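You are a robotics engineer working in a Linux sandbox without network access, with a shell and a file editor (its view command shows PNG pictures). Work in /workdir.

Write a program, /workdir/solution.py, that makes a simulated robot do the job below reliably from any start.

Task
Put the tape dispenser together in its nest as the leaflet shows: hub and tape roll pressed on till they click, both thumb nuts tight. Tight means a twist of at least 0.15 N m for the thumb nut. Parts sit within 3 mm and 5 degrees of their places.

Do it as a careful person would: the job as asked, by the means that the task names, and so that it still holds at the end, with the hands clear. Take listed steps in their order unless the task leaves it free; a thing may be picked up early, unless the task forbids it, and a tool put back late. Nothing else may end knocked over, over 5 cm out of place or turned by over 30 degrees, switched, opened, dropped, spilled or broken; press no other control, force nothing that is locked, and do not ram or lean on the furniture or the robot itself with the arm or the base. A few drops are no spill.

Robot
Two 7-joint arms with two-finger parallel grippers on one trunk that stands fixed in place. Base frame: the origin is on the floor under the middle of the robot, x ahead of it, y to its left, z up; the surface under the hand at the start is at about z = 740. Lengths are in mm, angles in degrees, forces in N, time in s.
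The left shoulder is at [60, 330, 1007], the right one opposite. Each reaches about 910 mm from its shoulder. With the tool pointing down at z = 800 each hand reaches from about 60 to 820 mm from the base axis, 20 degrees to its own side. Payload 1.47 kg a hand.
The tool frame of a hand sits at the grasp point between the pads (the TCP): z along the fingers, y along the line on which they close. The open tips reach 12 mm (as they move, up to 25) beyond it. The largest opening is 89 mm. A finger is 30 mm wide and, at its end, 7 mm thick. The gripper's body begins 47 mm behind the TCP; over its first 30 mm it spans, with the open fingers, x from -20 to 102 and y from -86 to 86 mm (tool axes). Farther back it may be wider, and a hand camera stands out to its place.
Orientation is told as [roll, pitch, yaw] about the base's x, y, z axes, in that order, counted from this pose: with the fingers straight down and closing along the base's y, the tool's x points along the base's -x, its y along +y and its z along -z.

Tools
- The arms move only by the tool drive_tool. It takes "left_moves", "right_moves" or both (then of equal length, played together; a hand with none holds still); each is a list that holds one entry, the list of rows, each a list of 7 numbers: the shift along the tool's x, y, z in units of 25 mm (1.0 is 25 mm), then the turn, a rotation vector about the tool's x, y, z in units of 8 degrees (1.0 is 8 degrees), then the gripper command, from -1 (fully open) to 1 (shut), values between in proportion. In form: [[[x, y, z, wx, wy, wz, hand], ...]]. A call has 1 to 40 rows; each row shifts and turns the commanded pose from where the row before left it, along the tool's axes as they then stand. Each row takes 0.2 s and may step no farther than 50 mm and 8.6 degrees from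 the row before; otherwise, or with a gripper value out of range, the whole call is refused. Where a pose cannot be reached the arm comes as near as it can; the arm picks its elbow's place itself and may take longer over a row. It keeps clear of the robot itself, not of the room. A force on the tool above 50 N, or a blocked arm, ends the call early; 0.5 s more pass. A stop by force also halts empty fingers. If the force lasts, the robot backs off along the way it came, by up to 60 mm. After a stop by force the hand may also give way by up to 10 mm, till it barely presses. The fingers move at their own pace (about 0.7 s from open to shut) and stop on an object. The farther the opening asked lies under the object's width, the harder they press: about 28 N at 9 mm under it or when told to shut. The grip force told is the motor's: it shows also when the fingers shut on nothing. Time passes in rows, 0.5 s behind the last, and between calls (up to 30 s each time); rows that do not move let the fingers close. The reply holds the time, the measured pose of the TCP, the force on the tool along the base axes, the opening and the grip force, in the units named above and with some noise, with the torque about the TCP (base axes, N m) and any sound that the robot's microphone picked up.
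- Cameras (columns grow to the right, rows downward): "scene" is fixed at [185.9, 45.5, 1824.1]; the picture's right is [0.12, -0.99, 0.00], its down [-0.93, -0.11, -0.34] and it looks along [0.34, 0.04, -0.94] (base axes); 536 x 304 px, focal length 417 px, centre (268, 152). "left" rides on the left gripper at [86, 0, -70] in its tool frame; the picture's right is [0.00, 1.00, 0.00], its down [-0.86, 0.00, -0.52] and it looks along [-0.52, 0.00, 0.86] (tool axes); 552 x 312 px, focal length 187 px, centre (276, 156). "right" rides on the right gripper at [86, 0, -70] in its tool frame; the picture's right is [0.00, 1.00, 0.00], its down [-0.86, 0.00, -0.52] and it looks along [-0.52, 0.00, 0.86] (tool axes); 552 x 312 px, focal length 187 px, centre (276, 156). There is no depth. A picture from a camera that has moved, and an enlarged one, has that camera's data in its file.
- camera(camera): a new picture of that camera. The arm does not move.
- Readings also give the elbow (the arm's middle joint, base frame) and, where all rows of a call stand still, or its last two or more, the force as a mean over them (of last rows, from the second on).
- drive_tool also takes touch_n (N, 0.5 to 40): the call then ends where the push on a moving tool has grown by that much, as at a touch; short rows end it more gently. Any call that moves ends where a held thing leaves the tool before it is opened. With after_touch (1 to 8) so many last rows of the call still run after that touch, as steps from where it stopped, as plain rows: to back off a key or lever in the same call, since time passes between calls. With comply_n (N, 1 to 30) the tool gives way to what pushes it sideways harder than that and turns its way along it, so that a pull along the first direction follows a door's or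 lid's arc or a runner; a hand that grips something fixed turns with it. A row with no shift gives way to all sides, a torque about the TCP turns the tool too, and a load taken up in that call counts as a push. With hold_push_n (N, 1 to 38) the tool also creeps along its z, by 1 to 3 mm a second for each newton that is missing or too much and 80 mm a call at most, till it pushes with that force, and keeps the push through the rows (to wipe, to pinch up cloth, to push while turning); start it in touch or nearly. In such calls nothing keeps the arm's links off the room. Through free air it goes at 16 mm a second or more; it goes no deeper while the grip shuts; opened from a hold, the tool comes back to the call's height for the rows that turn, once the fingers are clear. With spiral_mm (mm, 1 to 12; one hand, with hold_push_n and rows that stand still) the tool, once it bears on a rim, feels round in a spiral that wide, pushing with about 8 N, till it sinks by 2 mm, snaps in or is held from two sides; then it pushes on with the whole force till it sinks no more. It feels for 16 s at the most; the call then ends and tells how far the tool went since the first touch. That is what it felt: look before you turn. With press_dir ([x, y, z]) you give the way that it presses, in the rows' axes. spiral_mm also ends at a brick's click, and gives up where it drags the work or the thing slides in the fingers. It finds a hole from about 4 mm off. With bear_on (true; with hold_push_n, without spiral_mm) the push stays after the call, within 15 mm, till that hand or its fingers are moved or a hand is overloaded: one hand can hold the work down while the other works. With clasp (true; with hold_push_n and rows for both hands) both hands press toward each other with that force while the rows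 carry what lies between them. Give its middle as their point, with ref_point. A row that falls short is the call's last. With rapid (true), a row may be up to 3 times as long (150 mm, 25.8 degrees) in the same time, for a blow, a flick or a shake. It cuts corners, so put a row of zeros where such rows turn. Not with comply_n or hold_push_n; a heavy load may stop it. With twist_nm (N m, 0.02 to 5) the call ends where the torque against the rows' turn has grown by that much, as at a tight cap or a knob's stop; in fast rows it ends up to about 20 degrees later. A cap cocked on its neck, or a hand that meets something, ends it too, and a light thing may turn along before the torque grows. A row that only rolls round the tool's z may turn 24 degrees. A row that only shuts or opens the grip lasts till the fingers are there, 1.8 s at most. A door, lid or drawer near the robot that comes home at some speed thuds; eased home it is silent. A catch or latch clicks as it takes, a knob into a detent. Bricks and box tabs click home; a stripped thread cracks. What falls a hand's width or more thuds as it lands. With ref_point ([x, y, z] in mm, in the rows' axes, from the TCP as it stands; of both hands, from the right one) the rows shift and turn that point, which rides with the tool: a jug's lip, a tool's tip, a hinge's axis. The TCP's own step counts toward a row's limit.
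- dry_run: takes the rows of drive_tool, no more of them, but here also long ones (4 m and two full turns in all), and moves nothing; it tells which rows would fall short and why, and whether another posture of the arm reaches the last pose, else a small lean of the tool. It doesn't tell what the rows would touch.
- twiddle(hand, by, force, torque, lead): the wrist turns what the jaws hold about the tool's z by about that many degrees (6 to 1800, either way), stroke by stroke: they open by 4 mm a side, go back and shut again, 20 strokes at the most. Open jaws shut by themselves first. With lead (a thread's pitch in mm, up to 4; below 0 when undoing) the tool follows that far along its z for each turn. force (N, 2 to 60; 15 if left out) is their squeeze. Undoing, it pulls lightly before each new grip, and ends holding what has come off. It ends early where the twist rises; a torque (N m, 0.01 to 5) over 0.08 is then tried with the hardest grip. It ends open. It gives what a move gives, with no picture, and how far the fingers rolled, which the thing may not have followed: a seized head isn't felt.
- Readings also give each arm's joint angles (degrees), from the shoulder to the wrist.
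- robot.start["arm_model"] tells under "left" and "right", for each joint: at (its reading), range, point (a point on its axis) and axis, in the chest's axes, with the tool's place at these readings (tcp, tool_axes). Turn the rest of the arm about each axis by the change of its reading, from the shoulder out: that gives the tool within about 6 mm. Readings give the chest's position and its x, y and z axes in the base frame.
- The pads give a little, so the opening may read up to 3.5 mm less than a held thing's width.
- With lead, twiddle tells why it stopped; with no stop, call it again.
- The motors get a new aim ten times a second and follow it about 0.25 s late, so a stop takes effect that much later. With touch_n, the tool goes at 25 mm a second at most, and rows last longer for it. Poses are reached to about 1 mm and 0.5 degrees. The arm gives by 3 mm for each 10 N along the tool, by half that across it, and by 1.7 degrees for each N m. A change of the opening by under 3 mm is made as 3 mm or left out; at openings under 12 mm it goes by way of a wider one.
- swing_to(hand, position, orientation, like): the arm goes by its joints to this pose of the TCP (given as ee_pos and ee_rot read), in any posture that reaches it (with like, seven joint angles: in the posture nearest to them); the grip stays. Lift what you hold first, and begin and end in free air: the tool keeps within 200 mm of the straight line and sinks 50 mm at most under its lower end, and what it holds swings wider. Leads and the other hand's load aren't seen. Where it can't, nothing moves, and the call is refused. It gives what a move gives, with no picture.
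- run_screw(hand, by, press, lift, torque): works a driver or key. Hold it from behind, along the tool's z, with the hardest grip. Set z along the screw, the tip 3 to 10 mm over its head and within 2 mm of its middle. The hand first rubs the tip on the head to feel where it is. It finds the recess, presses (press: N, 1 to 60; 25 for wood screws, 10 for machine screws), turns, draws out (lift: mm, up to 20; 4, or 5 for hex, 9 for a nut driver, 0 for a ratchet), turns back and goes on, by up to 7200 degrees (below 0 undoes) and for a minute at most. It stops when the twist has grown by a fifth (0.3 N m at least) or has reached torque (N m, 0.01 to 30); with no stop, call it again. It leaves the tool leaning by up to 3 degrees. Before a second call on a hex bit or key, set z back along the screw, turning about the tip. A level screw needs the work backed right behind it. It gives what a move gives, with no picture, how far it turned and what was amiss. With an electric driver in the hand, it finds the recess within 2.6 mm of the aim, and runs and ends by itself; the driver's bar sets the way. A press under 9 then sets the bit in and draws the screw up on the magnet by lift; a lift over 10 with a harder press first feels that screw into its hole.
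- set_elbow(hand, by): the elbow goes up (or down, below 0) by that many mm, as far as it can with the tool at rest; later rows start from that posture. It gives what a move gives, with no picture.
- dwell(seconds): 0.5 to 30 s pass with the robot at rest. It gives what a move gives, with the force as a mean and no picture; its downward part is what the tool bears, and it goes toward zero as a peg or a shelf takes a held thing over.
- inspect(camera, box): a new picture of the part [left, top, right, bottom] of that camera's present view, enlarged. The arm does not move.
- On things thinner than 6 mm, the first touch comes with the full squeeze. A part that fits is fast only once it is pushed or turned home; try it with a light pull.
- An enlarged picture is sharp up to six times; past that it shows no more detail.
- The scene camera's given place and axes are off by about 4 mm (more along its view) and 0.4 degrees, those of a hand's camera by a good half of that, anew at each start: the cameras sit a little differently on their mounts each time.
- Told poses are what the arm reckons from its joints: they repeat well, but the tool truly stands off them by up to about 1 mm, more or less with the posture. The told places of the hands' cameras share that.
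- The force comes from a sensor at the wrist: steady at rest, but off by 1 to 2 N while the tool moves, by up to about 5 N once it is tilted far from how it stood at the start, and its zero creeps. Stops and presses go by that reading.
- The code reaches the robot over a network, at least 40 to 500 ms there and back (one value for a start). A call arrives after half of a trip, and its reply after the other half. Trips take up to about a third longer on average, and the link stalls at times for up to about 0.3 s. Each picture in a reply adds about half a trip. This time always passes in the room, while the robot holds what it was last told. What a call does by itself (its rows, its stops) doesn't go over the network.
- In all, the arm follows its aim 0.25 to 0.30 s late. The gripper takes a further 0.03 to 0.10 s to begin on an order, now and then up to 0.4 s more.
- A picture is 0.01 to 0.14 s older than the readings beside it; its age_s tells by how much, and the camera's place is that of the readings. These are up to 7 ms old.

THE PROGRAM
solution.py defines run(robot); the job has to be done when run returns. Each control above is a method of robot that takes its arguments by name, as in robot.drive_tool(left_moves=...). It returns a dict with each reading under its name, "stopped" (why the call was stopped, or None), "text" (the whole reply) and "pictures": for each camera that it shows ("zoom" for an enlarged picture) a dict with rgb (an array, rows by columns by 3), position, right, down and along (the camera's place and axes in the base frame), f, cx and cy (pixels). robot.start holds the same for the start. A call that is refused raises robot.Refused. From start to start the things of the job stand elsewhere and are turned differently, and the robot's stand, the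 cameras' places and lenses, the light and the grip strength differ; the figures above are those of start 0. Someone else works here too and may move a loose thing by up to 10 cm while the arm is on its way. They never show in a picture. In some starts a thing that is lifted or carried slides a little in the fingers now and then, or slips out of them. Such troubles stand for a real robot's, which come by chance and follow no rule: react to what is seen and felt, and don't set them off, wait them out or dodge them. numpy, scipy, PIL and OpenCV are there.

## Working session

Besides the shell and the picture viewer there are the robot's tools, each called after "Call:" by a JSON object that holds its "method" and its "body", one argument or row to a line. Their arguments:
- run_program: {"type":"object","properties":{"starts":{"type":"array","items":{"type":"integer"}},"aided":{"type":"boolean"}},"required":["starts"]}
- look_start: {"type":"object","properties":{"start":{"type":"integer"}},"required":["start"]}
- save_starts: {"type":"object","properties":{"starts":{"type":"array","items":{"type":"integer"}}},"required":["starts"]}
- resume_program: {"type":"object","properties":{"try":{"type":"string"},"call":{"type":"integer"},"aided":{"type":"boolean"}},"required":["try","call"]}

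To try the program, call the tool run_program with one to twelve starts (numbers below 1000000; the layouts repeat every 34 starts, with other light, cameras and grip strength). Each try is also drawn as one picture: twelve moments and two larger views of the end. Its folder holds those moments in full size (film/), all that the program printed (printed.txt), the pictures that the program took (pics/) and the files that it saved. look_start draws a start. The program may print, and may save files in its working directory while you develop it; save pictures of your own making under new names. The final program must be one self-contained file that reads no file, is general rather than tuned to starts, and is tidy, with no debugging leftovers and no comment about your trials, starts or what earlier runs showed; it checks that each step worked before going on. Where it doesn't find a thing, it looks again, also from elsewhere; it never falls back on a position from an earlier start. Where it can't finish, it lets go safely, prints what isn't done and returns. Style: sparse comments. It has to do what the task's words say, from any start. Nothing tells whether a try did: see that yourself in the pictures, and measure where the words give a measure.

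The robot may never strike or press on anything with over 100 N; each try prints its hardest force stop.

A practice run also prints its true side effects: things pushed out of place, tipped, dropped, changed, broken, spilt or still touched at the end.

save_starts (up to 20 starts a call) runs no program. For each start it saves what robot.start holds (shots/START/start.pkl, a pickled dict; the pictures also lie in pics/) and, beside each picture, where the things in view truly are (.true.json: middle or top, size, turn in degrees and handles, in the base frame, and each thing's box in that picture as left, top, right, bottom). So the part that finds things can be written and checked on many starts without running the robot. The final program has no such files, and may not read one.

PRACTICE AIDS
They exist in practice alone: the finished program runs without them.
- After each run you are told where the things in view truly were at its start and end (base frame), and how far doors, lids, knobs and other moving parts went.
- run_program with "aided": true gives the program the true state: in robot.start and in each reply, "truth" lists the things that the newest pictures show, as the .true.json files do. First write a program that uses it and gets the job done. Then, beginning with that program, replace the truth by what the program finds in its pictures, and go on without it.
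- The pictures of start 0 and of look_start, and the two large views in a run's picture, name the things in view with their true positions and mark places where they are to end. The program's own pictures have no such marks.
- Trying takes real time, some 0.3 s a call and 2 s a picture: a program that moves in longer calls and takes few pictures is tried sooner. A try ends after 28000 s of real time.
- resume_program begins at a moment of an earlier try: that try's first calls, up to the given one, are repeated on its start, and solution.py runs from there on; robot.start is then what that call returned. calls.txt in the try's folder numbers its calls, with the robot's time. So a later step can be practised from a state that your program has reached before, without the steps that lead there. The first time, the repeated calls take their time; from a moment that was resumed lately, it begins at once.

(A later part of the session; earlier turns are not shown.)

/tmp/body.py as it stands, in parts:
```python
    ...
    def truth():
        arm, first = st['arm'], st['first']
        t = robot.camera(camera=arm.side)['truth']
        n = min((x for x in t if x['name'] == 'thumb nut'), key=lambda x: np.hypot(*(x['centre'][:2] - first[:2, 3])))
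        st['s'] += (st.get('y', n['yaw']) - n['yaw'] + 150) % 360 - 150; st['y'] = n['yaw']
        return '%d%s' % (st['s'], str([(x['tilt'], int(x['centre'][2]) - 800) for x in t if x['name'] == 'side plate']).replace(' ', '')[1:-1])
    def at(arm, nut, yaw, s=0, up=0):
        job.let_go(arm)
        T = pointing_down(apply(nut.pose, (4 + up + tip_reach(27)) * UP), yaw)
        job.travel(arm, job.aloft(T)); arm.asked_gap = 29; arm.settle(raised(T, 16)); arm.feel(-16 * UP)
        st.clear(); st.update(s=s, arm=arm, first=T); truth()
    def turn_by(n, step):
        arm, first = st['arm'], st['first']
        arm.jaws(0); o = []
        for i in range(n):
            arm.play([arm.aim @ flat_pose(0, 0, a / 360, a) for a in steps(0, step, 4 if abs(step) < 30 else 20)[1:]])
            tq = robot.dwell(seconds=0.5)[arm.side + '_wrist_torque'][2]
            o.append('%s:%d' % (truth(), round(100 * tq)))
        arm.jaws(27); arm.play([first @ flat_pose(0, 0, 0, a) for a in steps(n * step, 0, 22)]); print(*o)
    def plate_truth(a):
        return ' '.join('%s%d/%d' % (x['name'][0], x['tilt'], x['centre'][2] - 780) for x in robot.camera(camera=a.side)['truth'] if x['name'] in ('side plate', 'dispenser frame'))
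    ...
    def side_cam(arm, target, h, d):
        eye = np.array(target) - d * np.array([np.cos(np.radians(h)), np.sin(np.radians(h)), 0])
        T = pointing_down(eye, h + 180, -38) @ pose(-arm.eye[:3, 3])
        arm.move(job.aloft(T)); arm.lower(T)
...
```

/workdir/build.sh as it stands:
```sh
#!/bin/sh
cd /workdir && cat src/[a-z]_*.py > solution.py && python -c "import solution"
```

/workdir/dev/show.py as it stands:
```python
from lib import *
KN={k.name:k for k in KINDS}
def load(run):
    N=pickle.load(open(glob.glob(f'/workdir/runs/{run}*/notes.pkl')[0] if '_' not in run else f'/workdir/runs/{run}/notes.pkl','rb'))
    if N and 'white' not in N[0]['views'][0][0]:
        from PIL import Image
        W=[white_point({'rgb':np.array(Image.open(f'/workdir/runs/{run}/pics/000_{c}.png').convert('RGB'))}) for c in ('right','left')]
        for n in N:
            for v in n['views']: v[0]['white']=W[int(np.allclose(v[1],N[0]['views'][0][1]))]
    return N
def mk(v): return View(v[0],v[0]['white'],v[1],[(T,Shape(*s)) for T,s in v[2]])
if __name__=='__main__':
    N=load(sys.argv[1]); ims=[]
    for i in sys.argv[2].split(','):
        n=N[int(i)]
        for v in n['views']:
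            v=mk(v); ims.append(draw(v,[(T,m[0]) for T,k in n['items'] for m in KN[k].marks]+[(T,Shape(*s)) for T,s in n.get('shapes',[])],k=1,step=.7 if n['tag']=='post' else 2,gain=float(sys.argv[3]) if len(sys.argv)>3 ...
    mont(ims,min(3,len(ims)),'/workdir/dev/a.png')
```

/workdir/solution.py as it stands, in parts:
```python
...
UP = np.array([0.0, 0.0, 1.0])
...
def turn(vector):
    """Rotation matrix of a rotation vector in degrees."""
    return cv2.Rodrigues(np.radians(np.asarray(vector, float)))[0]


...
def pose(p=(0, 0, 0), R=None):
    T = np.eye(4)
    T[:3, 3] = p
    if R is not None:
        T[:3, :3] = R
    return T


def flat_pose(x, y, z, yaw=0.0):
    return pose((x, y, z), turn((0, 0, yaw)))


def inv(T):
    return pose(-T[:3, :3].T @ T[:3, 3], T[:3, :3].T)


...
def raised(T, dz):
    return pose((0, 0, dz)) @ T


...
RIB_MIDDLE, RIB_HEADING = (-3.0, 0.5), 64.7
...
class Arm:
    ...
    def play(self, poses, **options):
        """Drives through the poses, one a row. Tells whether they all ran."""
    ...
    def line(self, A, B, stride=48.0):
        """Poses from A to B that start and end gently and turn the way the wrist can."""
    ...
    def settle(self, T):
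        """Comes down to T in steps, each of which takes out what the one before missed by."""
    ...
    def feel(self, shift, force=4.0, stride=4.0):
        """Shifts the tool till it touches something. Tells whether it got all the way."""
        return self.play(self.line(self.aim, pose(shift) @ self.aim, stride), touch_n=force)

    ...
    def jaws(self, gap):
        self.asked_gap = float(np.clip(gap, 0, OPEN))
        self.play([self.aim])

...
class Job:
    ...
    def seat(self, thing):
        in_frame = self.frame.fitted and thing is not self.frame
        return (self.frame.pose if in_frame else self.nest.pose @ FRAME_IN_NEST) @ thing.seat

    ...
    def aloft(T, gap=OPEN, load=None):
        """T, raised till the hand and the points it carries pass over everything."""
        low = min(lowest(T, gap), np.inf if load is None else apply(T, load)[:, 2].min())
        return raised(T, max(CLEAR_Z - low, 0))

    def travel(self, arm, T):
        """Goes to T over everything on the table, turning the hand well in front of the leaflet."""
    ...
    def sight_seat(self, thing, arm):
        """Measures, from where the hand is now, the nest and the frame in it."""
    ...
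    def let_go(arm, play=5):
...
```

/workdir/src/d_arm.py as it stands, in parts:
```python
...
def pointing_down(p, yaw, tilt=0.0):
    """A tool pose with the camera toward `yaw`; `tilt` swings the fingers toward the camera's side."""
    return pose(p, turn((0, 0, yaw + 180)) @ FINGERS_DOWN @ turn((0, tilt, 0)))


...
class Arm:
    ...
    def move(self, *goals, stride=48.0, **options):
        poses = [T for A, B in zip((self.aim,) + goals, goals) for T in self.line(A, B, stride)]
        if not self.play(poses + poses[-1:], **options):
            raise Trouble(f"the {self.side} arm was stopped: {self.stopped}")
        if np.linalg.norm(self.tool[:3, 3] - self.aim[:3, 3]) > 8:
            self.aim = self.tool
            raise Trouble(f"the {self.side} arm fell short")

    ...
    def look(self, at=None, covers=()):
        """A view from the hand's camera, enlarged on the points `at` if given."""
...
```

```bash
cd /workdir; for r in runs/061_start180 runs/062_start17[469] runs/06[3-8]_* runs/07[0-9]_* runs/08[0-8]_*; do echo "== $r: $(head -c 900 $r/printed.txt | tr '\n' '|')"; done; cat dev/edge.py; cat dev/strip.py
```

```text
== runs/061_start180: yaw0 -137.0 0-144:24 289-433:23 577-721:22 1009-1154:21 1297-1441:20 1729-1873:19 2017-2155:18! 2155-2159:19! 2159-2161:18 2161-2160:18! 2160-2160:18! 2160-2160:18! yaw1 -137.0|yaw0 -136.0 0-144:24 432-576:23 720-863:22 1152-1296:21 1440-1584:20 1871-2015:19 2015-2156:19! 2156-2160:19! 2161-2159:19! yaw1 -135.0|
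== runs/062_start174: |A 2057:1 2117:1 2178:2 2181:1! 2182:1! 2182:1 2182:1 2182:1 2181:1! |B 2141:3! 2161:3! 2189:3 2202:3 2213:3 2212:3! 
== runs/062_start176: |A 2019:2 2084:2 2127:1! 2157:2 2167:2! 2172:2! 2173:2 2173:2 2173:2 2171:2! |B 2145:3! 2169:3! 2210:4 2219:4 2230:4 2230:4! 
== runs/062_start179: |A 2047:1 2113:1 2167:2! 2171:2! 2172:2 2172:2 2172:2 2171:2! |B 2142:3! 2172:3! 2195:4 2214:4 2224:4 2223:4! 
== runs/063_start175: [(0,88),(4,15)]0 grip 27.5 179.0 [556.   95.  841.6]|A 2:18 2:18 2:17 2:16 2:16 2:16 2:19 2:19|1|
== runs/064_start180: 119(2,16):-1|149(3,16):-2 179(3,16):-1 209(3,16):-2|5 [-0.4 -0.4  5.4] 1.3 209(2,15) |15 [-3.8 -3.2 15.3] 1.1 209(1,16) |209(3,16)|217(3,16):-1 225(3,16):-2 233(4,16):0 241(4,17):1 249(4,17):4 257(4,17):3 265(4,17):4 273(4,17):6|
== runs/065_start180: 119(2,16):-2|239(4,18):2|270(4,17):4 286(4,18):6|5 [-2.3 -1.4  5.1] 1.4 285(2,16) |10 [-3.2 -2.3  9.6] 1.3 285(2,16) |15 [-5.1 -2.5 15.3] 1.7 285(1,16) |22 [-5.6 -3.1 21.9] 1.6 285(1,16) |30 [-6.6 -3.3 29.5] 1.8 284(2,16) |284(4,18)|292(4,17):12 299(4,17):9 307(4,17):11 310(4,17):11 312(4,17):11 313(4,17):10 314(4,17):12 316(4,17):13 318(4,17):13 320(4,17):13 321(4,17):13 322(4,17):14|323(4,17):14 326(4,17):16 327(4,18):16 328(4,18):14 328(4,18):13 330(4,18):16 331(4,18):16 331(4,18):14 331(4,18):15 332(4,18):19 333(4,18):15 333(4,17):14|331(4,17):-4 330(4,17):-6 328(4,18):-4 325(4,18):-6 323(4,17):2|
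== runs/066_start180: 119(2,15):-2|127(3,15):1 135(3,15):3 143(3,15):7 151(2,15):0 159(2,15):2|touch [ 0.3 -0.4 -0.8] [-0.6 -0.4  0.1] 158(2,15)|push [ 0.9  2.1 -2.2] [-2.   0.1  9.3] 158(2,15)|turn [ 1.5  1.  -0.8] [-1.9 -1.4  9.8] 22.9 False 171(1,16)|open [ 1.6  1.2 -0.4] [-0.4  0.1 -0.8]|171(2,15):6 176(2,15):6 183(2,15):8 189(2,15):9|touch [-2.6 -0.8 -0.9] [-1.8 -0.3  2. ] 187(2,15)|push [-1.7  2.8 -3.1] [-4.9  1.  15.1] 187(2,15)|turn [-0.5  2.1 -1.3] [-4.2 -0.1 14.9] 23.1 False 199(1,16)|open [-2.   1.1 -1.8] [-2.6 -1.   0. ]|; bear(22)|              ~~~~^^^^|  File "solution.py", line 1702, in bear|    arm.aim = arm.tool; arm.withdraw(T[:3, 3] - arm.tool[:3, 3]); arm.move(first)|                                                                  ~~~~~~~~^^^^^^^|  File "solution.py", line 767, in move|    raise Trouble(f"the {self.side} arm was stopped: {self.stopped}")|<run_path>.Trouble: the right arm 
== runs/067_start180: 120(2,15):-4|140(3,15):2 160(3,15):5 171(4,15):7 186(4,15):7|push [ 1.2  1.3 -5.2] [-2.9 -1.  12.2] 186(2,15) turn [ 1.6  0.2 -4.1] [-2.5 -1.7 12. ] 22.9 False 211(1,16) 211(4,15):12 212(4,15):11|push [ 1.2  2.  -5.2] [-4.  -1.7 11.3] 212(1,15) turn [ 1.8  0.8 -4. ] [-3.3 -2.3 11.5] 23.1 False 236(1,16) 236(5,15):13 238(5,15):14|push [ 1.1  2.1 -5.3] [-4.2 -1.3 15. ] 237(1,15) turn [ 2.4  1.5 -4.1] [-3.2 -1.5 16. ] 23.1 False 260(1,16) 261(5,15):19 262(5,15):19|push [ 1.3  3.  -5.2] [-4.8 -1.1 15.6] 261(1,16) turn [ 1.8  2.2 -3.9] [-4.3 -2.1 15.6] 22.9 False 283(1,16) 285(5,15):22 285(5,15):1|push [ 1.4  2.5 -5.7] [-4.7 -1.1 15.4] 285(1,16) turn [ 2.2  1.7 -4.2] [-4.  -2.4 16.6] 22.4 False 306(1,16) 297(5,15):20 297(5,15):24|push [ 1.4  2.2 -5.6] [-3.8 -1.2 15.2] 296(1,16) turn [ 2.3  1.5 -4.1] [-3.  -2.1 14.9] 23.1 False 320(1,16) 319(4,15):37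 319(4,15):30|push [ 1.2  2.7 -5.8] [-4.7 -0
== runs/068_start180: 165(3,15) 827.7 [631.1, 57.9, 841.3] ['fingers rolled: 151.0', 'strokes: 3', 'stopped: the twist at the wrist rose to the torque asked for']|181(4,15) 840.4 [631.0, 57.1, 840.8] ['fingers rolled: 10.0', 'strokes: 2', 'stopped: the twist at the wrist rose to the torque asked for']|220(4,15) 860.8 [631.0, 58.1, 840.9] ['fingers rolled: 200.0', 'strokes: 2']|232(5,15) 880.2 [631.3, 57.5, 840.5] ['fingers rolled: 200.0', 'strokes: 2']|240(5,15) 908.6 [630.9, 57.7, 840.3] ['fingers rolled: 200.0', 'strokes: 3']|
== runs/070_start180: 2040:01(5,5) 2063:01(10,5) 2087:01(8,5) 2110:01(9,5) 2134:02(8,5) 2157:02(9,5) 2180:02(7,4) 2204:02(6,5) 2228:02(5,5) 2251:02(13,5) 2275:02(11,4) 2297:02(10,5) 2320:02(14,6) 2333:02!(-6,0) 2356:02(12,6) 2377:02(12,5) 2381:02!(-3,0) 2381:02!(-5,0) 2381:02!(-6,0) 2382:05(18,-1) 2382:05(22,-1) 2381:05!(-9,-1) 
== runs/071_start180: -1:-9 -2:-6 -3:-10 -4:-11 -5:-12 -6:-9 -7:-9 -8:-7 -9:-12 -10:-9 -11:-9 -12:-11 -13:-8 -14:-7 -15:-10 -16:-8|-19:-7 -20:-13 -21:-10 -22:-10 -23:-13 -24:-12 -25:-15 -26:-11 -27:-12 -28:-9 -29:-13 -29:-10 -31:-12 -32:-11 -33:-10 -34:-14|-31:11 -29:11 -27:12 -25:12 -23:13 -21:14 -19:18 -17:17 -15:16 -13:17 -11:17 -9:16|-9:16 -8:16 -7:19 -6:16 -5:17 -4:18 -3:20 -1:22 0:21 1:30 1:37 1:44|1:29 1:26 1:30 1:30 1:28 1:25 1:29 1:28 1:25 1:33 1:37 1:42|
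== runs/072_start180: -168.0 819.0 04 | -48.0 819.0 04 | 72.0 819.0 03 | -168.0 819.0 03 | |2019:01(1,0) 2082:01(-2,-1) 2145:01(1,-1) 2172:02!(-14,0) 2172:02!(-7,-1) 2173:02(23,-1) 2173:02(22,0) 2172:02!(-9,0) 
== runs/073_start180: 119(2,15):-1|127(3,15):2 135(3,15):4 143(2,15):0 151(2,15):1|lift 1 [ 0.5 -0.8 -1.5] [('disp', 0, 789.0), ('side', 2, 816.0)]|lift 2 [ 0.3 -0.6 -1.3] [('disp', 0, 790.0), ('side', 2, 817.0)]|lift 3 [ 0.1 -0.5 -3.6] [('disp', 0, 791.0), ('side', 2, 818.0)]|156(3,15):7 162(3,15):7 168(2,15):3 174(2,15):3 180(2,15):8 186(2,15):6 192(2,15):7 198(2,15):9|
== runs/074_start180: 1(4,15):33 1(4,16):32 1(4,16):27 1(4,16):19 1(4,16):18 1(2,16):36|1(4,15):34 1(4,15):32 1(4,16):27 1(4,15):20 1(4,16):20 1(4,16):36|-1(4,15):-21 -2(4,15):-20 -3(4,15):-20 -6(3,15):-2 -10(4,15):-3 -12(4,15):-3 -16(4,15):-1 -19(4,15):-2 -21(4,15):-2 -24(4,15):-3|-22(4,15):7 -18(4,15):8 -12(4,15):6 -7(4,15):7 -1(4,16):8 3(3,15):5 9(4,16):11 15(2,15):9|
== runs/075_start180: 2380(5,15):-19 2380(5,15):-19 2379(5,16):-16 2379(5,16):-12 2379(5,15):-12 2379(5,16):-16|(0, 0, 1) [ 0.5 -1.  -1.2] d0/9 s3/36; (0, 0, 3) [ 0.3 -0.7 -3.5] d0/11 s3/38; |2380(5,15):16 2380(5,15):8 2380(5,15):12|(0, 2, 0) [ 0.5 -2.2 -0.1] d0/9 s2/35; (0, 3, 0) [ 0.7 -3.4  0. ] d0/9 s2/35; (0, -2, 0) [0.4 2.7 0. ] d0/8 s2/35; (0, -3, 0) [ 0.9  3.3 -0.1] d0/9 s2/35; (2, 0, 0) [-2.  -0.9  0.3] d0/9 s2/35; (3, 0, 0) [-4.1 -0.6  1.2] d0/9 s2/35; (-2, 0, 0) [ 2.6 -1.4 -0.2] d0/9 s2/35; (-3, 0, 0) [ 3.9 -1.4 -0.2] d1/9 s2/36; (0, 0, 0, 0, 0, 3) [-2.  -1.5  0.3] d0/9 s2/35; (0, 0, 0, 0, 0, -3) [ 1.1 -1.7  0. ] d0/9 s2/35; (0, 0, 0.5, -3, 0, 0) [0.4 1.1 0.4] d1/10 s1/36; (0, 0, 1, -6, 0, 0) [2.3 2.2 0. ] d3/11 s1/36; |2381(5,15):14 2381(5,15):12 2381(5,15):15 2381(5,15):26|
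== runs/076_start180: 2379(5,15):-22 2379(5,16):-19 2379(5,16):-12 2379(5,16):-16 2378(5,16):-28 2378(5,16):-24 2378(5,16):-21 2378(5,16):-17 2378(5,15):-12 2377(5,15):-26|2377(5,16):-27 2377(5,16):-21 2376(5,16):-16 2377(5,16):-13 2376(5,16):-23 2376(5,16):-24 2376(5,16):-23 2376(5,16):-15 2376(5,15):-6 2375(5,15):-14|
== runs/077_start180: 2146(3,16):-1 2158(3,16):-3 2170(4,16):-2 2182(4,16):-2 2194(4,16):0|(0, 0, 0) [-0.3 -0.5  0. ] d0/8 s2/36; (0, 0, 0, -2, 0, 0) [ 0.2  0.2 -0.4] d0/9 s0/36; (0, 0, -1, -3, 0, 0) [ 0.  -0.3  1.9] d0/9 s0/36; (0, 0, 0, -5, 0, 0) [-0.2  1.3  2. ] d2/10 s2/37; (0, 0, 1, -5, 0, 0) [ 0.5  0.3 -0.2] d2/10 s2/37; |2200(3,16):-2 2206(3,16):1 2212(3,16):0 2218(4,16):3 2224(4,16):3 2230(4,17):1|
== runs/078_start180: 2134(1,16)>2158(1,16) 0.07 5N | 2157(1,16)>2181(1,16) 0.0 5N | 2180(2,16)>2205(1,16) 0.09 6N | 2204(3,16)>2228(2,17) 0.06 5N | 2228(3,16)>2252(2,16) 0.07 4N | 2252(2,16)>2275(3,17) 0.05 5N | 2275(2,16)>2297(3,16) 0.07 4N | |2303(4,17):17 2305(4,17):23 2305(4,17):13 2306(4,17):13 2306(4,17):8 2306(4,17):14|
== runs/079_start180: 2126(2,15):-4|[2126(2,15) 9N dz -0.7] 2137(2,15) 0.05 10N | 2149(3,15) 0.08 10N | 2161(3,15) 0.09 10N | 2172(3,15) 0.14 10N | 2184(3,15) 0.08 10N | 2195(4,15) 0.13 9N | dz -1.3|2197(4,15):7 2199(4,15):10 2202(4,15):2 2206(4,15):8 2212(4,15):9 2218(4,15):11|
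== runs/080_start180: 2116(2,15):-2|-80 [9, 19, 14] True|False [-0.7 -0.1  0. ]|[-1.5  0.6  3.9] [-0.6  0.  -0.2] 2116(1,15)|[-2.2  0.8  5.7] [-0.6  0.  -0.3] 2116(1,15)|[-3.1  1.2  7.7] [-0.5  0.  -0.4] 2116(1,15)|2124(1,15):1 2131(1,15):-2 2139(1,15):0 2148(1,15):0 2155(2,15):0|2163(2,15):2 2171(2,15):2 2179(2,15):2 2187(2,15):0 2195(2,15):1|2203(2,15):4 2211(2,15):3 2219(2,15):2 2227(2,15):4 2235(2,15):3|2243(2,15):2 2251(2,15):2 2259(2,15):2 2267(2,15):4 2275(2,15):3|[-2.5  0.6  7.6]|2275(5,15):15 2275(5,15):19 2276(5,15):20 2278(5,15):18 2279(5,15):19 2280(5,15):19|2277(5,15):-7 2275(5,15):-5 2275(5,15):-5 2273(5,15):-3 2273(5,15):-3 2272(5,15):-4 2271(5,15):-4 2270(5,15):-5|
== runs/081_start180: 2295(2,15):5 2309(2,15):12|2309(2,15):25 2329(2,15):4|2344(2,15):5 2359(2,15):8|2371(2,15):8 2390(2,15):7|2398(2,15):28 2398(2,15):12|2398(2,15):30 2398(2,15):14|2398(2,15):30 2398(2,15):12|2398(2,15):30 2398(2,15):12|2398(2,15):31 2398(2,15):14|2398(2,15):30 2398(2,15):11|
== runs/082_start180: 2397(2,15):-13 2397(2,15):-13 2397(2,15):-11 2397(2,15):-9 2397(2,15):-17 2394(2,15):-5 2392(2,15):-1 2389(2,15):-3 2386(2,15):-3 2383(2,15):-3|2386(2,15):8 2390(2,15):8 2395(2,15):9 2398(2,15):32 2398(2,15):28 2398(2,15):26 2398(2,15):20 2398(2,15):11|2398(2,15):17 2398(2,15):14 2398(2,15):17 2398(2,15):30 2398(2,15):30 2398(2,15):22 2398(2,15):21 2398(2,15):15|
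== runs/083_start180: hold [-1.3 -0.5 20.5] [582.2 111.6 840.2] 2116(1,15)|2136(1,15):1 2156(1,15):-1|2175(1,15):1 2196(2,15):1|2216(2,15):3 2236(2,15):2|2256(2,15):-1 2273(2,15):4|2293(2,15):2 2309(2,15):11|2309(2,15):28 2328(2,15):6|2344(2,15):8 2354(2,15):25|
== runs/084_start180: hold [ 2.4 -5.7 13.5] [581.1 113.3 840.2] 2115(1,16)|hold [ 2.8 -5.1 13.4] [579.4 116.8 840.5] 2115(3,17)|2135(3,17):3 2155(3,17):3|2175(3,17):3 2195(2,17):7|2215(2,17):5 2235(1,17):6|2255(1,16):3 2272(1,16):9|2292(1,16):5 2307(1,16):12|2308(1,16):27 2327(1,16):9|2343(1,16):7 2353(1,16):30|
== runs/085_start180: 2353(2,15):-19 2353(2,15):-22 2352(2,15):-24 2352(2,15):-22 2352(2,15):-19 2352(2,15):-17 2352(2,15):-16 2352(2,15):-14|2370(2,15):9 2389(2,15):10|2399(2,15):29 2399(2,15):14|2399(2,15):29 2399(2,15):14|2399(2,15):31 2399(2,15):13|2399(2,15):28 2399(2,15):17|2399(2,15):30 2399(2,15):13|2398(2,15):-14 2398(2,15):-11 2398(2,15):-9 2398(2,15):-12 2398(2,15):-20 2397(2,15):-22 2397(2,15):-24 2397(2,15):-26|
== runs/086_start180: 1900(1,16):2|1990(1,16):-2|2020(1,16):-2|2049(1,16):-1|2079(2,16):-2|2109(2,16):-1|2139(3,16):-3|2169(3,16):-2|2199(3,16):-2|2229(4,17):-2|2259(4,17):5|2286(4,17):8|
== runs/087_start180: 2141(2,15):1|2153(2,15):-16 2135(3,16):-4|2149(3,15):12 2163(2,15):1 2166(3,15):13|2166(3,16):19 2166(3,16):30 2166(3,16):13|2166(3,16):21 2166(3,16):30 2166(3,16):13|2176(4,15):2|2147(3,15):-3 2129(4,15):-1|2143(4,15):2 2157(3,15):4 2170(3,15):7|2184(3,15):7 2198(3,15):7 2212(3,15):10|2223(3,16):14 2236(3,16):14 2249(2,16):18|2252(2,15):12 2264(2,16):17 2269(2,16):16|
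== runs/088_start180: 2106(2,15):-2|True|12.1|-35 [12, 16, 13]|True [632.2  59.4 841.6]|2106(1,15)|hold [-0.3 -0.2 -3.4] [582.   89.9 842.8] 2106(2,17)|2115(2,17):1 2125(2,17):3 2135(2,17):1|2145(2,17):2 2155(2,17):3 2165(2,17):1|2175(2,17):0 2185(2,17):3 2195(2,17):2|2205(2,17):2 2215(2,17):2 2224(2,17):1|2234(2,16):4 2244(2,17):1 2254(2,17):4|
import glob,sys,numpy as np
from PIL import Image
n=int(sys.argv[2])
fs=sorted(glob.glob(f'/workdir/runs/{sys.argv[1]}*/pics/*zoom.png'))[-n:]
def edge(a,x0,x1,y0,y1,ch):
    p=(a[y0:y1,x0:x1]@np.array(ch,float)).mean(1); lo,hi=p[:2].mean(),p[-2:].mean()
    return y1-np.clip((p-lo)/(hi-lo),0,1).sum()
for th,f in zip((1900,1990,2020,2049,2079,2109,2139,2169,2199,2229,2259,2286),fs):
    a=np.array(Image.open(f).convert('RGB').rotate(180)).astype(float)
    k=23/108.5
    nut=edge(a,222,232,141,158,(1,1,1)); wall=edge(a,305,312,173,188,(1,0,-1))
    tip=edge(a,230,235,157,174,(-1,0,1)); far=edge(a,365,375,150,168,(-1,0,1))
    print(th,'nut %.2f  thread %.2f'%((wall-nut)*k,(wall-nut)*k+(th-2160)/360),'plate tip %.2f far %.2f'%((wall-tip)*k,(wall-far)*k))
import glob,sys,numpy as np
from PIL import Image
n=int(sys.argv[2])
fs=sorted(glob.glob(f'/workdir/runs/{sys.argv[1]}*/pics/*zoom.png'))[-n:]
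ims=[np.array(Image.open(f).convert('RGB').rotate(180).crop((176,96,376,216)).resize((500,300),Image.BICUBIC)) for f in fs]
while len(ims)%3: ims.append(0*ims[0])
a=np.vstack([np.hstack(ims[i:i+3]) for i in range(0,len(ims),3)])/255.
Image.fromarray((a**0.7*255).astype('uint8')).save('/workdir/dev/a.png')
```

```bash
cd /workdir/dev; python edge.py 086 12; python strip.py 086 12; tail -22 ../runs/086_start180/solution.py
```

```text
1900 nut 6.73  thread 6.01 plate tip 3.55 far 4.02
1990 nut 6.46  thread 5.99 plate tip 3.56 far 4.06
2020 nut 6.44  thread 6.05 plate tip 3.54 far 4.04
2049 nut 6.27  thread 5.96 plate tip 3.51 far 3.97
2079 nut 6.25  thread 6.02 plate tip 3.54 far 3.98
2109 nut 6.21  thread 6.07 plate tip 3.46 far 4.06
2139 nut 6.01  thread 5.95 plate tip 3.24 far 4.25
2169 nut 5.95  thread 5.97 plate tip 3.03 far 4.45
2199 nut 5.86  thread 5.97 plate tip 2.80 far 4.62
2229 nut 5.80  thread 5.99 plate tip 2.47 far 4.93
2259 nut 5.72  thread 5.99 plate tip 2.57 far 4.85
2286 nut 5.50  thread 5.85 plate tip 2.27 far 4.98
        R = turn(tilt * np.cross(UP, turn(lean_dir * UP)[:, 0])) @ pointing_down((0, 0, 0), yaw)[:3, :3]
        c = np.array([(x, y, tip_reach(0)) for x in (-15, 15) for y in (-7, 7)]) @ R.T
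        return pose(p - c[c[:, 2] < c[:, 2].min() + 0.1].mean(0), R)
    def hold(L, force, f0=np.zeros(3), side=np.zeros(3)):
        for _ in range(8):
            miss = force * UP + side - (L.force - f0)
            T = pose(-np.clip(0.22 * miss, -2, 2)) @ L.aim
            L.play(L.line(L.aim, T, 1) + [T] * 2)
        print('hold', np.round(L.force - f0, 1), np.round(L.tool[:3, 3], 1), truth())
    def side_cam(arm, target, h, d):
        eye = np.array(target) - d * np.array([np.cos(np.radians(h)), np.sin(np.radians(h)), 0])
        T = pointing_down(eye, h + 180, -38) @ pose(-arm.eye[:3, 3])
        arm.move(job.aloft(T)); arm.lower(T)
    L, R = job.arms
    R.asked_gap = 27
    first = pointing_down(R.tool[:3, 3] + 3 * UP, 65)
    R.move(first)
    st.update(s=1990, arm=R, first=first); truth()
    side_cam(L, (631, 58, 812), 250, 260)
    def snap(): L.look(np.array([(631, 58, 814.)]))
    turn_by(1, -90); snap(); turn_by(1, 90); snap()
    for _ in range(10): turn_by(1, 30); snap()
```

View /workdir/dev/a.png

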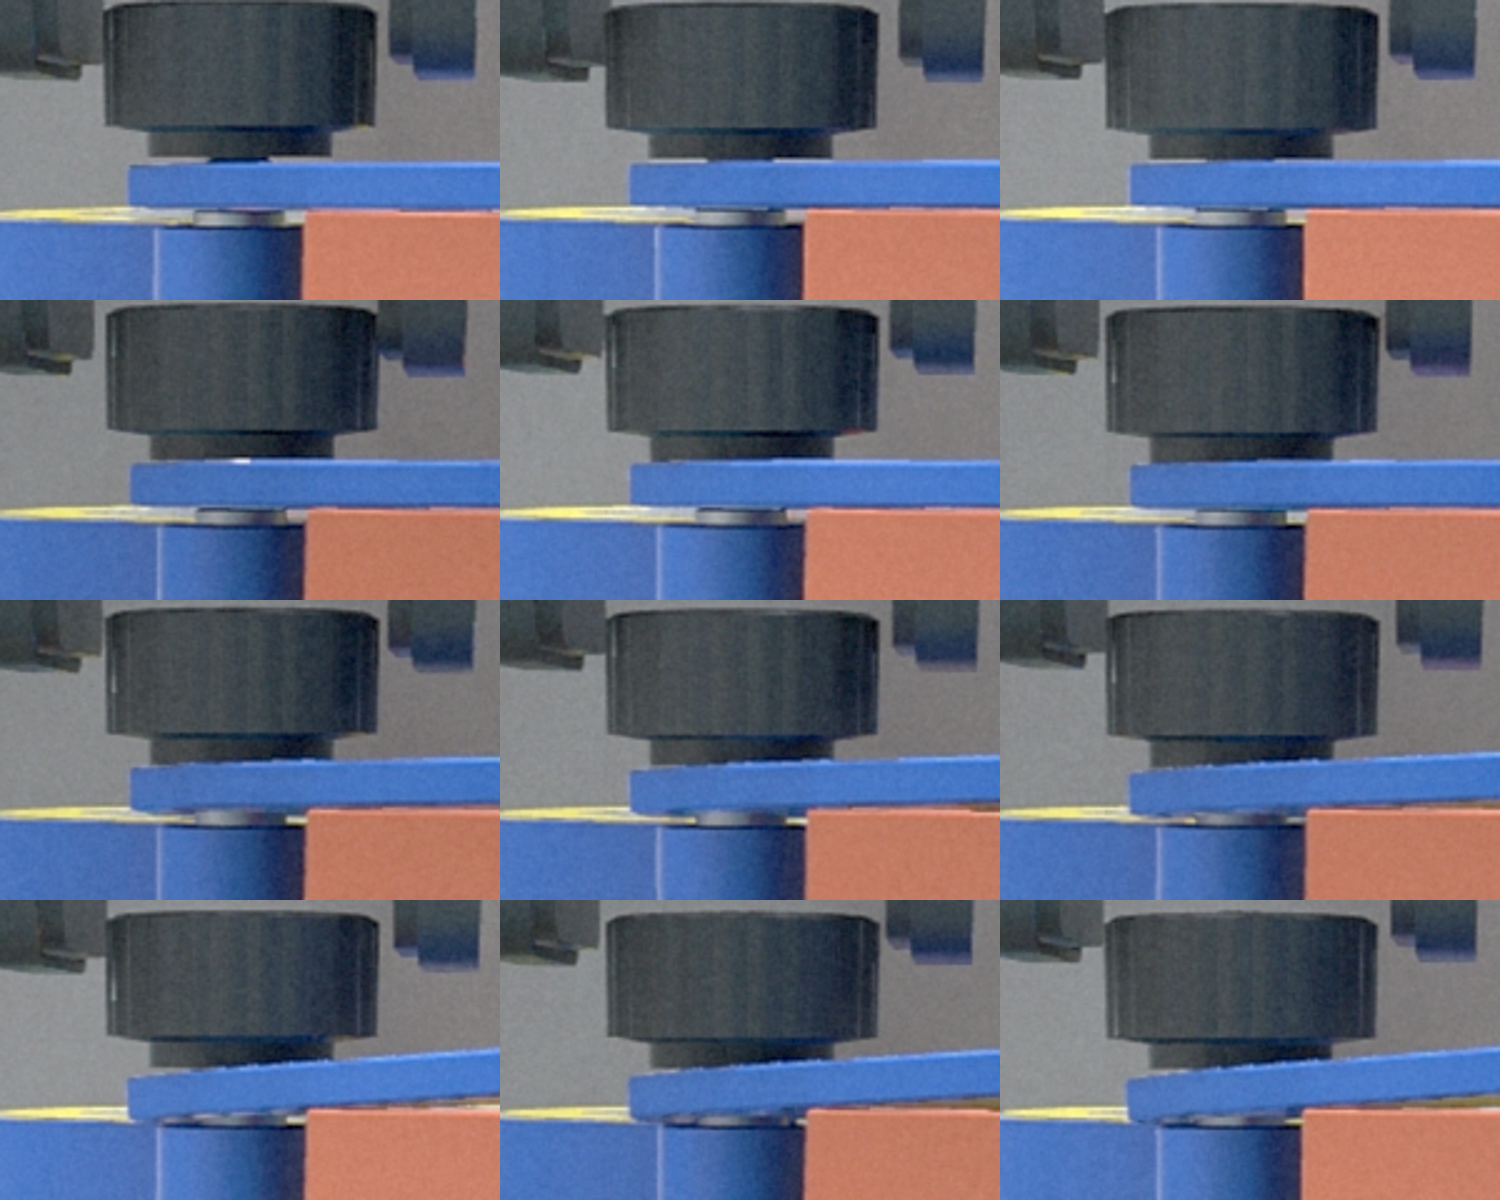

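```bash
cd /workdir/dev; cat mkres.py; cat head_y.py - > /tmp/body.py <<'EOF'
    L, R = job.arms
    def shove(m):
        for arm in job.arms: job.let_go(arm)
        plate = job.plate
        plan = job.plan(plate, plate.pose, [plate.pose])
        a = plan.arm; grasp = plate.pose @ plan.hold
        job.travel(a, job.aloft(grasp)); a.asked_gap = 22; a.settle(raised(grasp, 16)); a.feel(-16 * UP); f0 = a.force; a.jaws(0)
        F = plate.pose @ flat_pose(*RIB_MIDDLE, 0, RIB_HEADING); G = a.aim
        T = F @ pose(m[:3], turn(m[3:] or (0, 0, 0))) @ inv(F) @ G
        a.play(a.line(a.aim, T, 1) + [T] * 2)
        print(m, np.round((a.force - f0) @ F[:3, :3], 1), plate_truth(a), end='; ')
        job.let_go(a, 8); print()
    s = 1990
    for m in ((0, 2, 0), (0, -2, 0), (2, 0, 0), (-2, 0, 0)):
        shove(m)
        job.sight_seat(B, R); B.pose = job.seat(B); job.plate.pose = job.seat(job.plate)
        at(R, B, 65, s)
        turn_by(1, 2090 - st['s']); turn_by(6, 12); turn_by(5, 12)
        turn_by(1, -110); turn_by(1, 1990 - st['s']); s = st['s']
EOF
python mkres.py 048_start180 /tmp/body.py; tail -5 ../solution.py
```

```text
"""usage: mkres.py RUN body.py : appends a resume harness (everything fitted) to solution.py"""
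from show import *
import base64,zlib,subprocess
run=sys.argv[1]; s=pickle.load(open('/workdir/shots/0/start.pkl','rb'))
log=open(f'/workdir/runs/{run}/log.txt').read()
import re
mounts={m[1]:[float(x) for x in m[2].split()] for m in re.finditer(r'# calibrated (\w+) \[(.*?)\]',log)}
m=re.search(r'# calibrated left.*<(\S+) (\S+) .* (\S+)>',log); nest=[float(x) for x in m.groups()]
subprocess.run('/workdir/build.sh')
open('/workdir/solution.py','a').write(f'''
def _run(robot):
    robot.start=dict(robot.start); robot.start["arm_model"]={s['arm_model']!r}
    robot.start["pictures"]={{side:robot.camera(camera=side)["pictures"][side] for side in ("left","right")}}
    job=Job(robot)
    for arm in job.arms: arm.mount[:]={mounts!r}[arm.side]
    job.nest.pose=flat_pose({nest[0]},{nest[1]},740,{nest[2]}); job.nest.fitted=True
    for t in job.parts: t.pose=job.seat(t); t.fitted=True
'''+open(sys.argv[2]).read())
    L.move(pointing_down((520, 400, 1060), -20), pointing_down((700, 280, 1000), -40), side @ raised(first, 120), side @ raised(first, 35))
    L.asked_gap = 29; L.settle(raised(first, 16)); print(L.feel(-16 * UP), L.tool[:3, 3])
    st.clear(); st.update(s=b, arm=L, first=first); print(truth())
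    hold(R, -1.5, f0)
    for _ in range(5): turn_by(3, 10)Traceback (most recent call last):
  File "/workdir/dev/mkres.py", line 8, in <module>
    m=re.search(r'# calibrated left.*<(\S+) (\S+) .* (\S+)>',log); nest=[float(x) for x in m.groups()]
                                                                                           ^^^^^^^^
AttributeError: 'NoneType' object has no attribute 'groups'
```

```bash
cd /workdir/dev; python mkres.py 042_start180 /tmp/body.py; tail -5 ../solution.py
```

```text
        shove(m)
        job.sight_seat(B, R); B.pose = job.seat(B); job.plate.pose = job.seat(job.plate)
        at(R, B, 65, s)
        turn_by(1, 2090 - st['s']); turn_by(6, 12); turn_by(5, 12)
        turn_by(1, -110); turn_by(1, 1990 - st['s']); s = st['s']
```

Call:
{"method": "resume_program", "body": {
  "try": "048_start180",
  "call": 380,
  "aided": true
}}

```text
start 180: the program ran to its end; ended at 932 s after 326 calls; force stops 0; side effects: none; picture: runs/089_start180/film.png
truly, at the start (base frame, mm): dispenser frame middle [416.0, 262.0, 776.0], turned -143.0 degrees; guide sleeve middle [556.0, 239.0, 765.0], turned 126.0 degrees; rubber roller middle [731.0, 214.0, 765.0], turned -168.0 degrees; palm cover middle [726.0, 89.0, 765.0], turned 161.0 degrees; side plate middle [364.0, -199.0, 746.0], turned 56.0 degrees; roll hub middle [495.0, -119.0, 759.0], turned 26.0 degrees; spare tape roll middle [584.0, -340.0, 764.0], turned 0.0 degrees; thumb nut middle [748.0, -318.0, 746.0], turned 178.0 degrees; thumb nut middle [598.0, -257.0, 746.0], turned -106.0 degrees
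truly, at the end (base frame, mm): dispenser frame middle [593.0, 41.0, 788.0], turned -90.0 degrees; guide sleeve middle [545.0, 69.0, 783.0], turned 111.0 degrees; rubber roller middle [557.0, 93.0, 783.0], turned 103.0 degrees; palm cover middle [626.0, 14.0, 783.0], turned -93.0 degrees; side plate middle [594.0, 81.0, 816.0], turned -90.0 degrees; roll hub middle [590.0, 15.0, 777.0], turned 40.0 degrees; spare tape roll middle [590.0, 15.0, 784.0], turned 30.0 degrees; thumb nut middle [748.0, -318.0, 746.0], turned 178.0 degrees; thumb nut middle [631.0, 58.0, 819.0], turned 108.0 degrees; plate rest middle [710.0, -130.0, 747.0], turned -90.0 degrees; dispenser leaflet middle [906.0, 19.0, 873.0], turned -90.0 degrees
(0, 2, 0) [ 0.3 -2.3  0.4] d0/8 s1/36; 
2089(1,16):-1
2101(2,16):-2 2113(2,16):0 2125(3,16):0 2137(3,16):1 2149(4,16):-1 2161(4,16):0
2173(4,16):1 2185(4,16):0 2197(3,16):0 2209(3,16):-2 2221(4,16):2
2112(4,16):3
1990(3,16):2
(0, -2, 0) [-0.2  1.2  0.5] d0/8 s1/36; 
2090(1,16):1
2102(2,16):-1 2114(2,16):0 2126(3,16):-1 2138(3,16):-2 2150(3,16):-3 2162(4,16):-1
2174(4,16):1 2186(4,16):-2 2198(3,16):-1 2210(3,16):-1 2222(4,16):2
2112(4,16):4
1990(2,16):3
(2, 0, 0) [-3.6  0.1  1.5] d0/9 s0/36; 
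2089(1,16):-1
2102(2,16):-2 2114(2,16):-2 2125(3,16):-3 2137(3,16):0 2149(3,16):-2 2161(3,16):-1
2173(4,16):0 2185(4,16):1 2197(3,16):-1 2209(3,16):4 2221(4,16):3
2112(4,16):3
1989(3,16):4
(-2, 0, 0) [ 0.7 -0.3 -0.9] d0/8 s1/36; 
2090(1,16):0
2103(2,16):-2 2115(2,16):0 2126(2,16):-1 2138(3,16):-1 2150(3,16):-1 2162(3,16):1
2174(4,16):1 2186(4,16):1 2198(3,16):0 2210(3,16):0 2222(4,17):2
2113(4,16):2
1989(4,16):3
```

```bash
cd /workdir/dev; cat head_y.py - > /tmp/body.py <<'EOF'
    L, R = job.arms
    R.asked_gap = 27
    first = pointing_down(R.tool[:3, 3] + 3 * UP, 65)
    R.move(first)
    st.update(s=1990, arm=R, first=first); truth()
    side_cam(L, (631, 58, 812), 250, 260)
    def snap(): L.look(np.array([(631, 58, 814.)]))
    snap(); turn_by(1, 130); turn_by(1, 130); snap(); turn_by(1, -70); snap(); turn_by(1, -70); snap()
    for _ in range(5): turn_by(3, 9); snap()
EOF
python mkres.py 042_start180 /tmp/body.py
```

```text
(no output)
```

Call:
{"method": "resume_program", "body": {
  "try": "048_start180",
  "call": 380,
  "aided": true
}}

```text
start 180: the program ran to its end; ended at 642 s after 99 calls; force stops 0; side effects: none; picture: runs/090_start180/film.png
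truly, at the start (base frame, mm): dispenser frame middle [416.0, 262.0, 776.0], turned -143.0 degrees; guide sleeve middle [556.0, 239.0, 765.0], turned 126.0 degrees; rubber roller middle [731.0, 214.0, 765.0], turned -168.0 degrees; palm cover middle [726.0, 89.0, 765.0], turned 161.0 degrees; side plate middle [364.0, -199.0, 746.0], turned 56.0 degrees; roll hub middle [495.0, -119.0, 759.0], turned 26.0 degrees; spare tape roll middle [584.0, -340.0, 764.0], turned 0.0 degrees; thumb nut middle [748.0, -318.0, 746.0], turned 178.0 degrees; thumb nut middle [598.0, -257.0, 746.0], turned -106.0 degrees
truly, at the end (base frame, mm): dispenser frame middle [593.0, 41.0, 788.0], turned -91.0 degrees; guide sleeve middle [546.0, 69.0, 783.0], turned 110.0 degrees; rubber roller middle [558.0, 94.0, 783.0], turned 102.0 degrees; palm cover middle [626.0, 14.0, 783.0], turned -93.0 degrees; side plate middle [595.0, 81.0, 817.0], turned -91.0 degrees; roll hub middle [590.0, 15.0, 777.0], turned 39.0 degrees; spare tape roll middle [590.0, 15.0, 784.0], turned 29.0 degrees; thumb nut middle [748.0, -318.0, 746.0], turned 178.0 degrees; thumb nut middle [631.0, 57.0, 819.0], turned -148.0 degrees; plate rest middle [710.0, -130.0, 747.0], turned -90.0 degrees; dispenser leaflet middle [906.0, 19.0, 873.0], turned -90.0 degrees
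2120(2,16):0
2250(4,17):0
2180(4,16):3
2110(4,16):3
2119(3,16):-1 2128(3,16):0 2137(3,16):-1
2146(3,16):0 2155(4,16):0 2164(4,16):-2
2173(4,16):0 2182(4,16):-2 2192(4,16):-1
2201(3,16):-2 2210(3,16):1 2219(4,16):1
2228(4,17):1 2237(4,17):2 2246(4,17):2
```

```bash
cd /workdir/dev; python strip.py 090 9; tail -30 ../runs/061_start180/solution.py; grep -n "truly\|truth" ../runs/061_start180/log.txt | tail -5
```

```text
    except Exception:
        _LOG.append(_tb.format_exc()); print(_LOG[-1][-500:])
    _LOG.append('# cpu %.0f' % (_time.process_time() - t0))
    open('log.txt', 'w').write('\n'.join(_LOG) + '\n'); _pk.dump(_NOTES, open('notes.pkl', 'wb'))

def _run(robot):
    job = Job(robot); job.begin()
    job.seated = lambda: True
    play = Arm.play; st = {}
    def play2(self, poses, **k):
        if 'twist_nm' in k and 'y' not in st:
            t = robot.camera(camera=self.side).get('truth') or []
            n = min((x for x in t if x['name'] == 'thumb nut'), key=lambda x: np.hypot(*(x['centre'][:2] - self.tool[:2, 3])))
            st.update(y=n['yaw'], s=0, z=None); print('yaw0', n['yaw'], end=' ')
        r = play(self, poses, **k)
        if 'twist_nm' in k:
            t = robot.camera(camera=self.side).get('truth') or []
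            n = min((x for x in t if x['name'] == 'thumb nut'), key=lambda x: np.hypot(*(x['centre'][:2] - self.tool[:2, 3])))
            d = (st['y'] - n['yaw'] + 90) % 360 - 90; st['s'] += d; st['y'] = n['yaw']
            if n['centre'][2] != st['z'] or not r: print('%d-%d:%d%s' % (st['s'] - d, st['s'], n['centre'][2] - 800, '' if r else '!'), end=' ')
            st['z'] = n['centre'][2]
        return r
    Arm.play = play2
    global THREAD
    for thing in job.parts[1:]:
        if thing.pose is not None: job.persist(job.clear_away, thing)
    job.persist(job.install, job.frame)
    for t in job.parts[-2:]:
        THREAD = 7
        st.clear(); job.persist(job.install, t); print('yaw1', st['y'])
539:  truth thumb nut (631.0, 58.0, 819.0) tilt 0 yaw -136.0
546:  truth thumb nut (631.0, 57.0, 819.0) tilt 0 yaw -137.0
552:  truth thumb nut (631.0, 57.0, 819.0) tilt 0 yaw -136.0
565:  truth thumb nut (632.0, 58.0, 819.0) tilt 0 yaw -136.0
567:  truth thumb nut (631.0, 58.0, 819.0) tilt 0 yaw -135.0
```

View /workdir/dev/a.png

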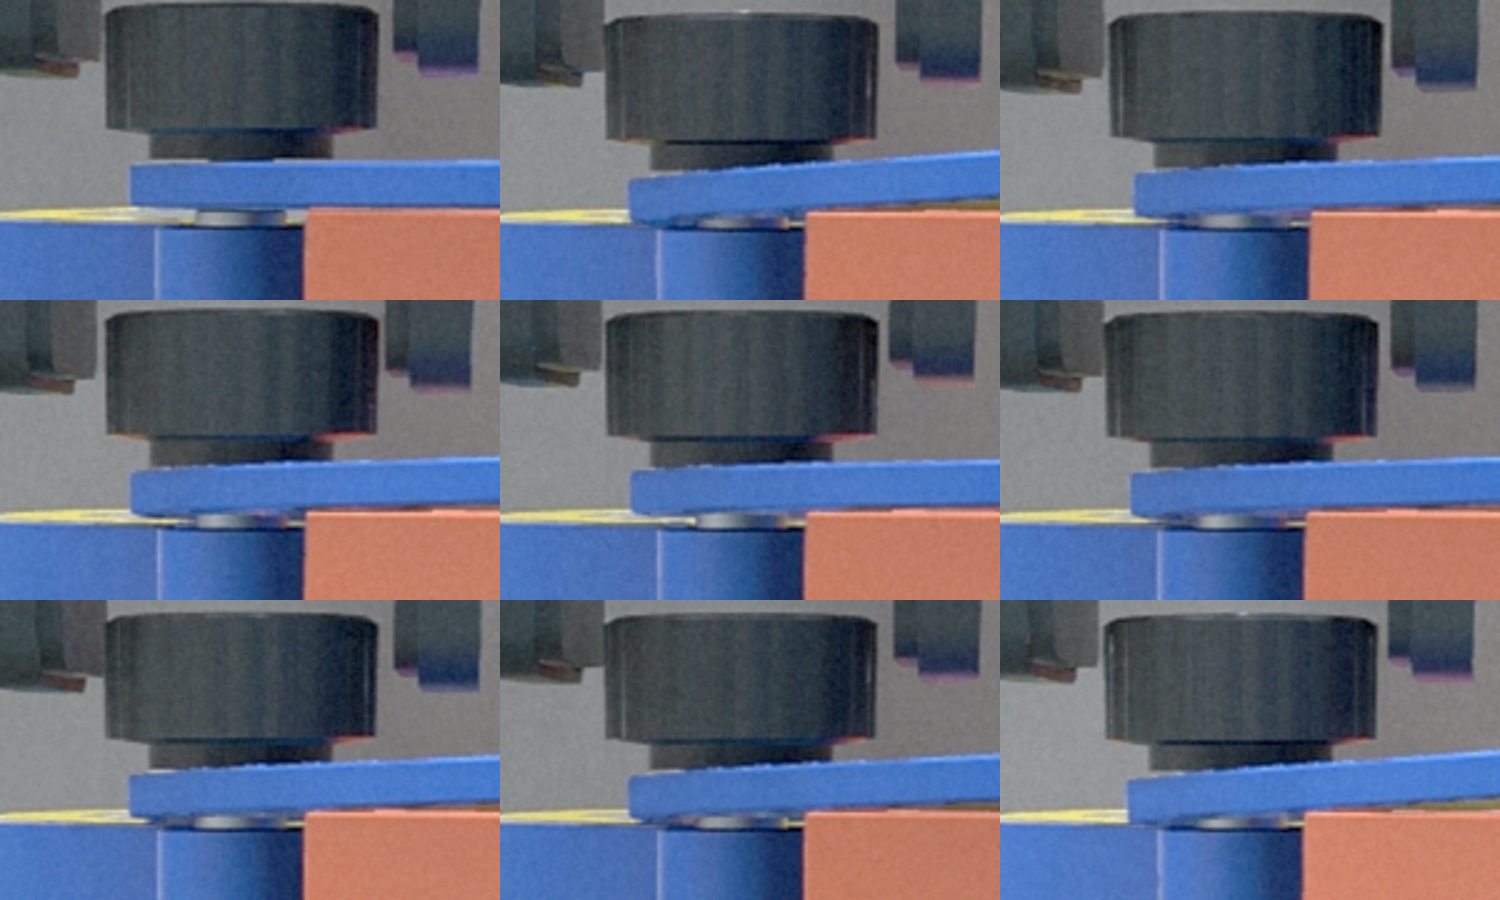

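```bash
cd /workdir/dev; grep -n "# plan" -B1 ../runs/042_start180/log.txt | cut -c1-150; grep -n "# sight side plate\|# sight thumb\|# sight palm" ../runs/042_start180/log.txt | cut -c1-150; grep -n "# survey" ../runs/042_start180/log.txt
```

```text
61-# survey [810.25 -195.00 740.00] [947.33 237.19 1010.00] @0
62:# plan frame  3.13 left 51 0.00 23.90 <590.2 14.9 752.0|0.0 -0.0 -90.0>
--
99-# confirm <0.0 0.2 0.4|-0.0 -0.1 0.2> 0.89 @4
100:# plan hub  2.44 right 0 0.00 37.50 <590.4 15.4 759.7|0.0 0.0 45.3>
--
159-117 drive_tool right_moves=1 -> t=179.3 [589.7,14.6,864.9] [0.1,-0.6,-146.7] [-0.1,0.0,-0.1] [0.01,-0.02,0.0] 88.9 [17.5,39.6,21.7,80.4,-15.4,63.6
160:# plan tape roll  7.10 right 0 0.00 33 <590.7 15.5 766.7|-0.0 -0.0 30.4>
--
217-159 drive_tool right_moves=3 -> t=238.8 [589.4,15.1,851.8] [0.0,-0.1,-147.0] [-0.2,-0.1,-0.2] [0.01,-0.04,0.0] 88.9 [18.2,39.8,20.4,82.1,-14.8,60.
218:# plan guide sleeve  5.97 left 0 0.00 31 <544.8 69.1 757.7|0.0 -0.0 -29.5>
--
256-# confirm <0.0 0.3 -0.2|-0.0 0.0 -0.0> 0.87 @19
257:# plan rubber roller  4.25 left 0 0.00 46 <556.4 92.5 757.7|0.0 -0.0 -104.7>
--
296-# confirm <0.1 0.6 0.3|0.0 0.1 0.0> 0.63 @24
297:# plan palm cover  13.01 left 155 0.00 22.70 <628.0 15.4 767.7|0.0 -0.0 -89.6>
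--
342-# cover <0.1 0.4 -0.0|0.0 0.0 0.8> [0.92] @31
343:# plan side plate  4.09 right 64.70 0.00 30 <593.1 81.4 811.0|0.0 -0.0 -89.9>
--
381-# confirm <-0.4 0.1 -0.1|0.1 -0.0 0.1> 0.78 @36
382:# plan thumb nut  2.67 right 0 0.00 41 <557.1 92.9 819.5|-0.0 -0.0 -0.0>
--
638-# confirm <-0.4 1.2 1.2|-0.0 -0.0 0.0> 0.76 @43
639:# plan thumb nut  2.54 right 0 0.00 41 <631.4 58.4 819.5|-0.0 -0.0 60.1>
303:# sight palm cover <726.5 88.9 740.1|0.0 0.0 161.2> <-0.3 -0.6 0.1|0.0 0.0 0.0> [0.85 0.75] @25
349:# sight side plate <364.1 -198.1 739.5|0.4 0.2 56.0> <4.2 -1.3 -2.3|2.8 3.3 -1.6> [0.96 0.96] @32
388:# sight thumb nut <599.2 -256.9 740.5|-0.0 -0.0 15.0> <0.6 -0.3 0.5|-0.0 -0.0 0.0> [0.83 0.83] @37
645:# sight thumb nut <748.0 -317.6 740.0|-0.0 -0.0 0.0> <-0.2 -0.2 0.0|-0.0 -0.0 0.0> [0.83 0.83] @44
61:# survey [810.25 -195.00 740.00] [947.33 237.19 1010.00] @0
```

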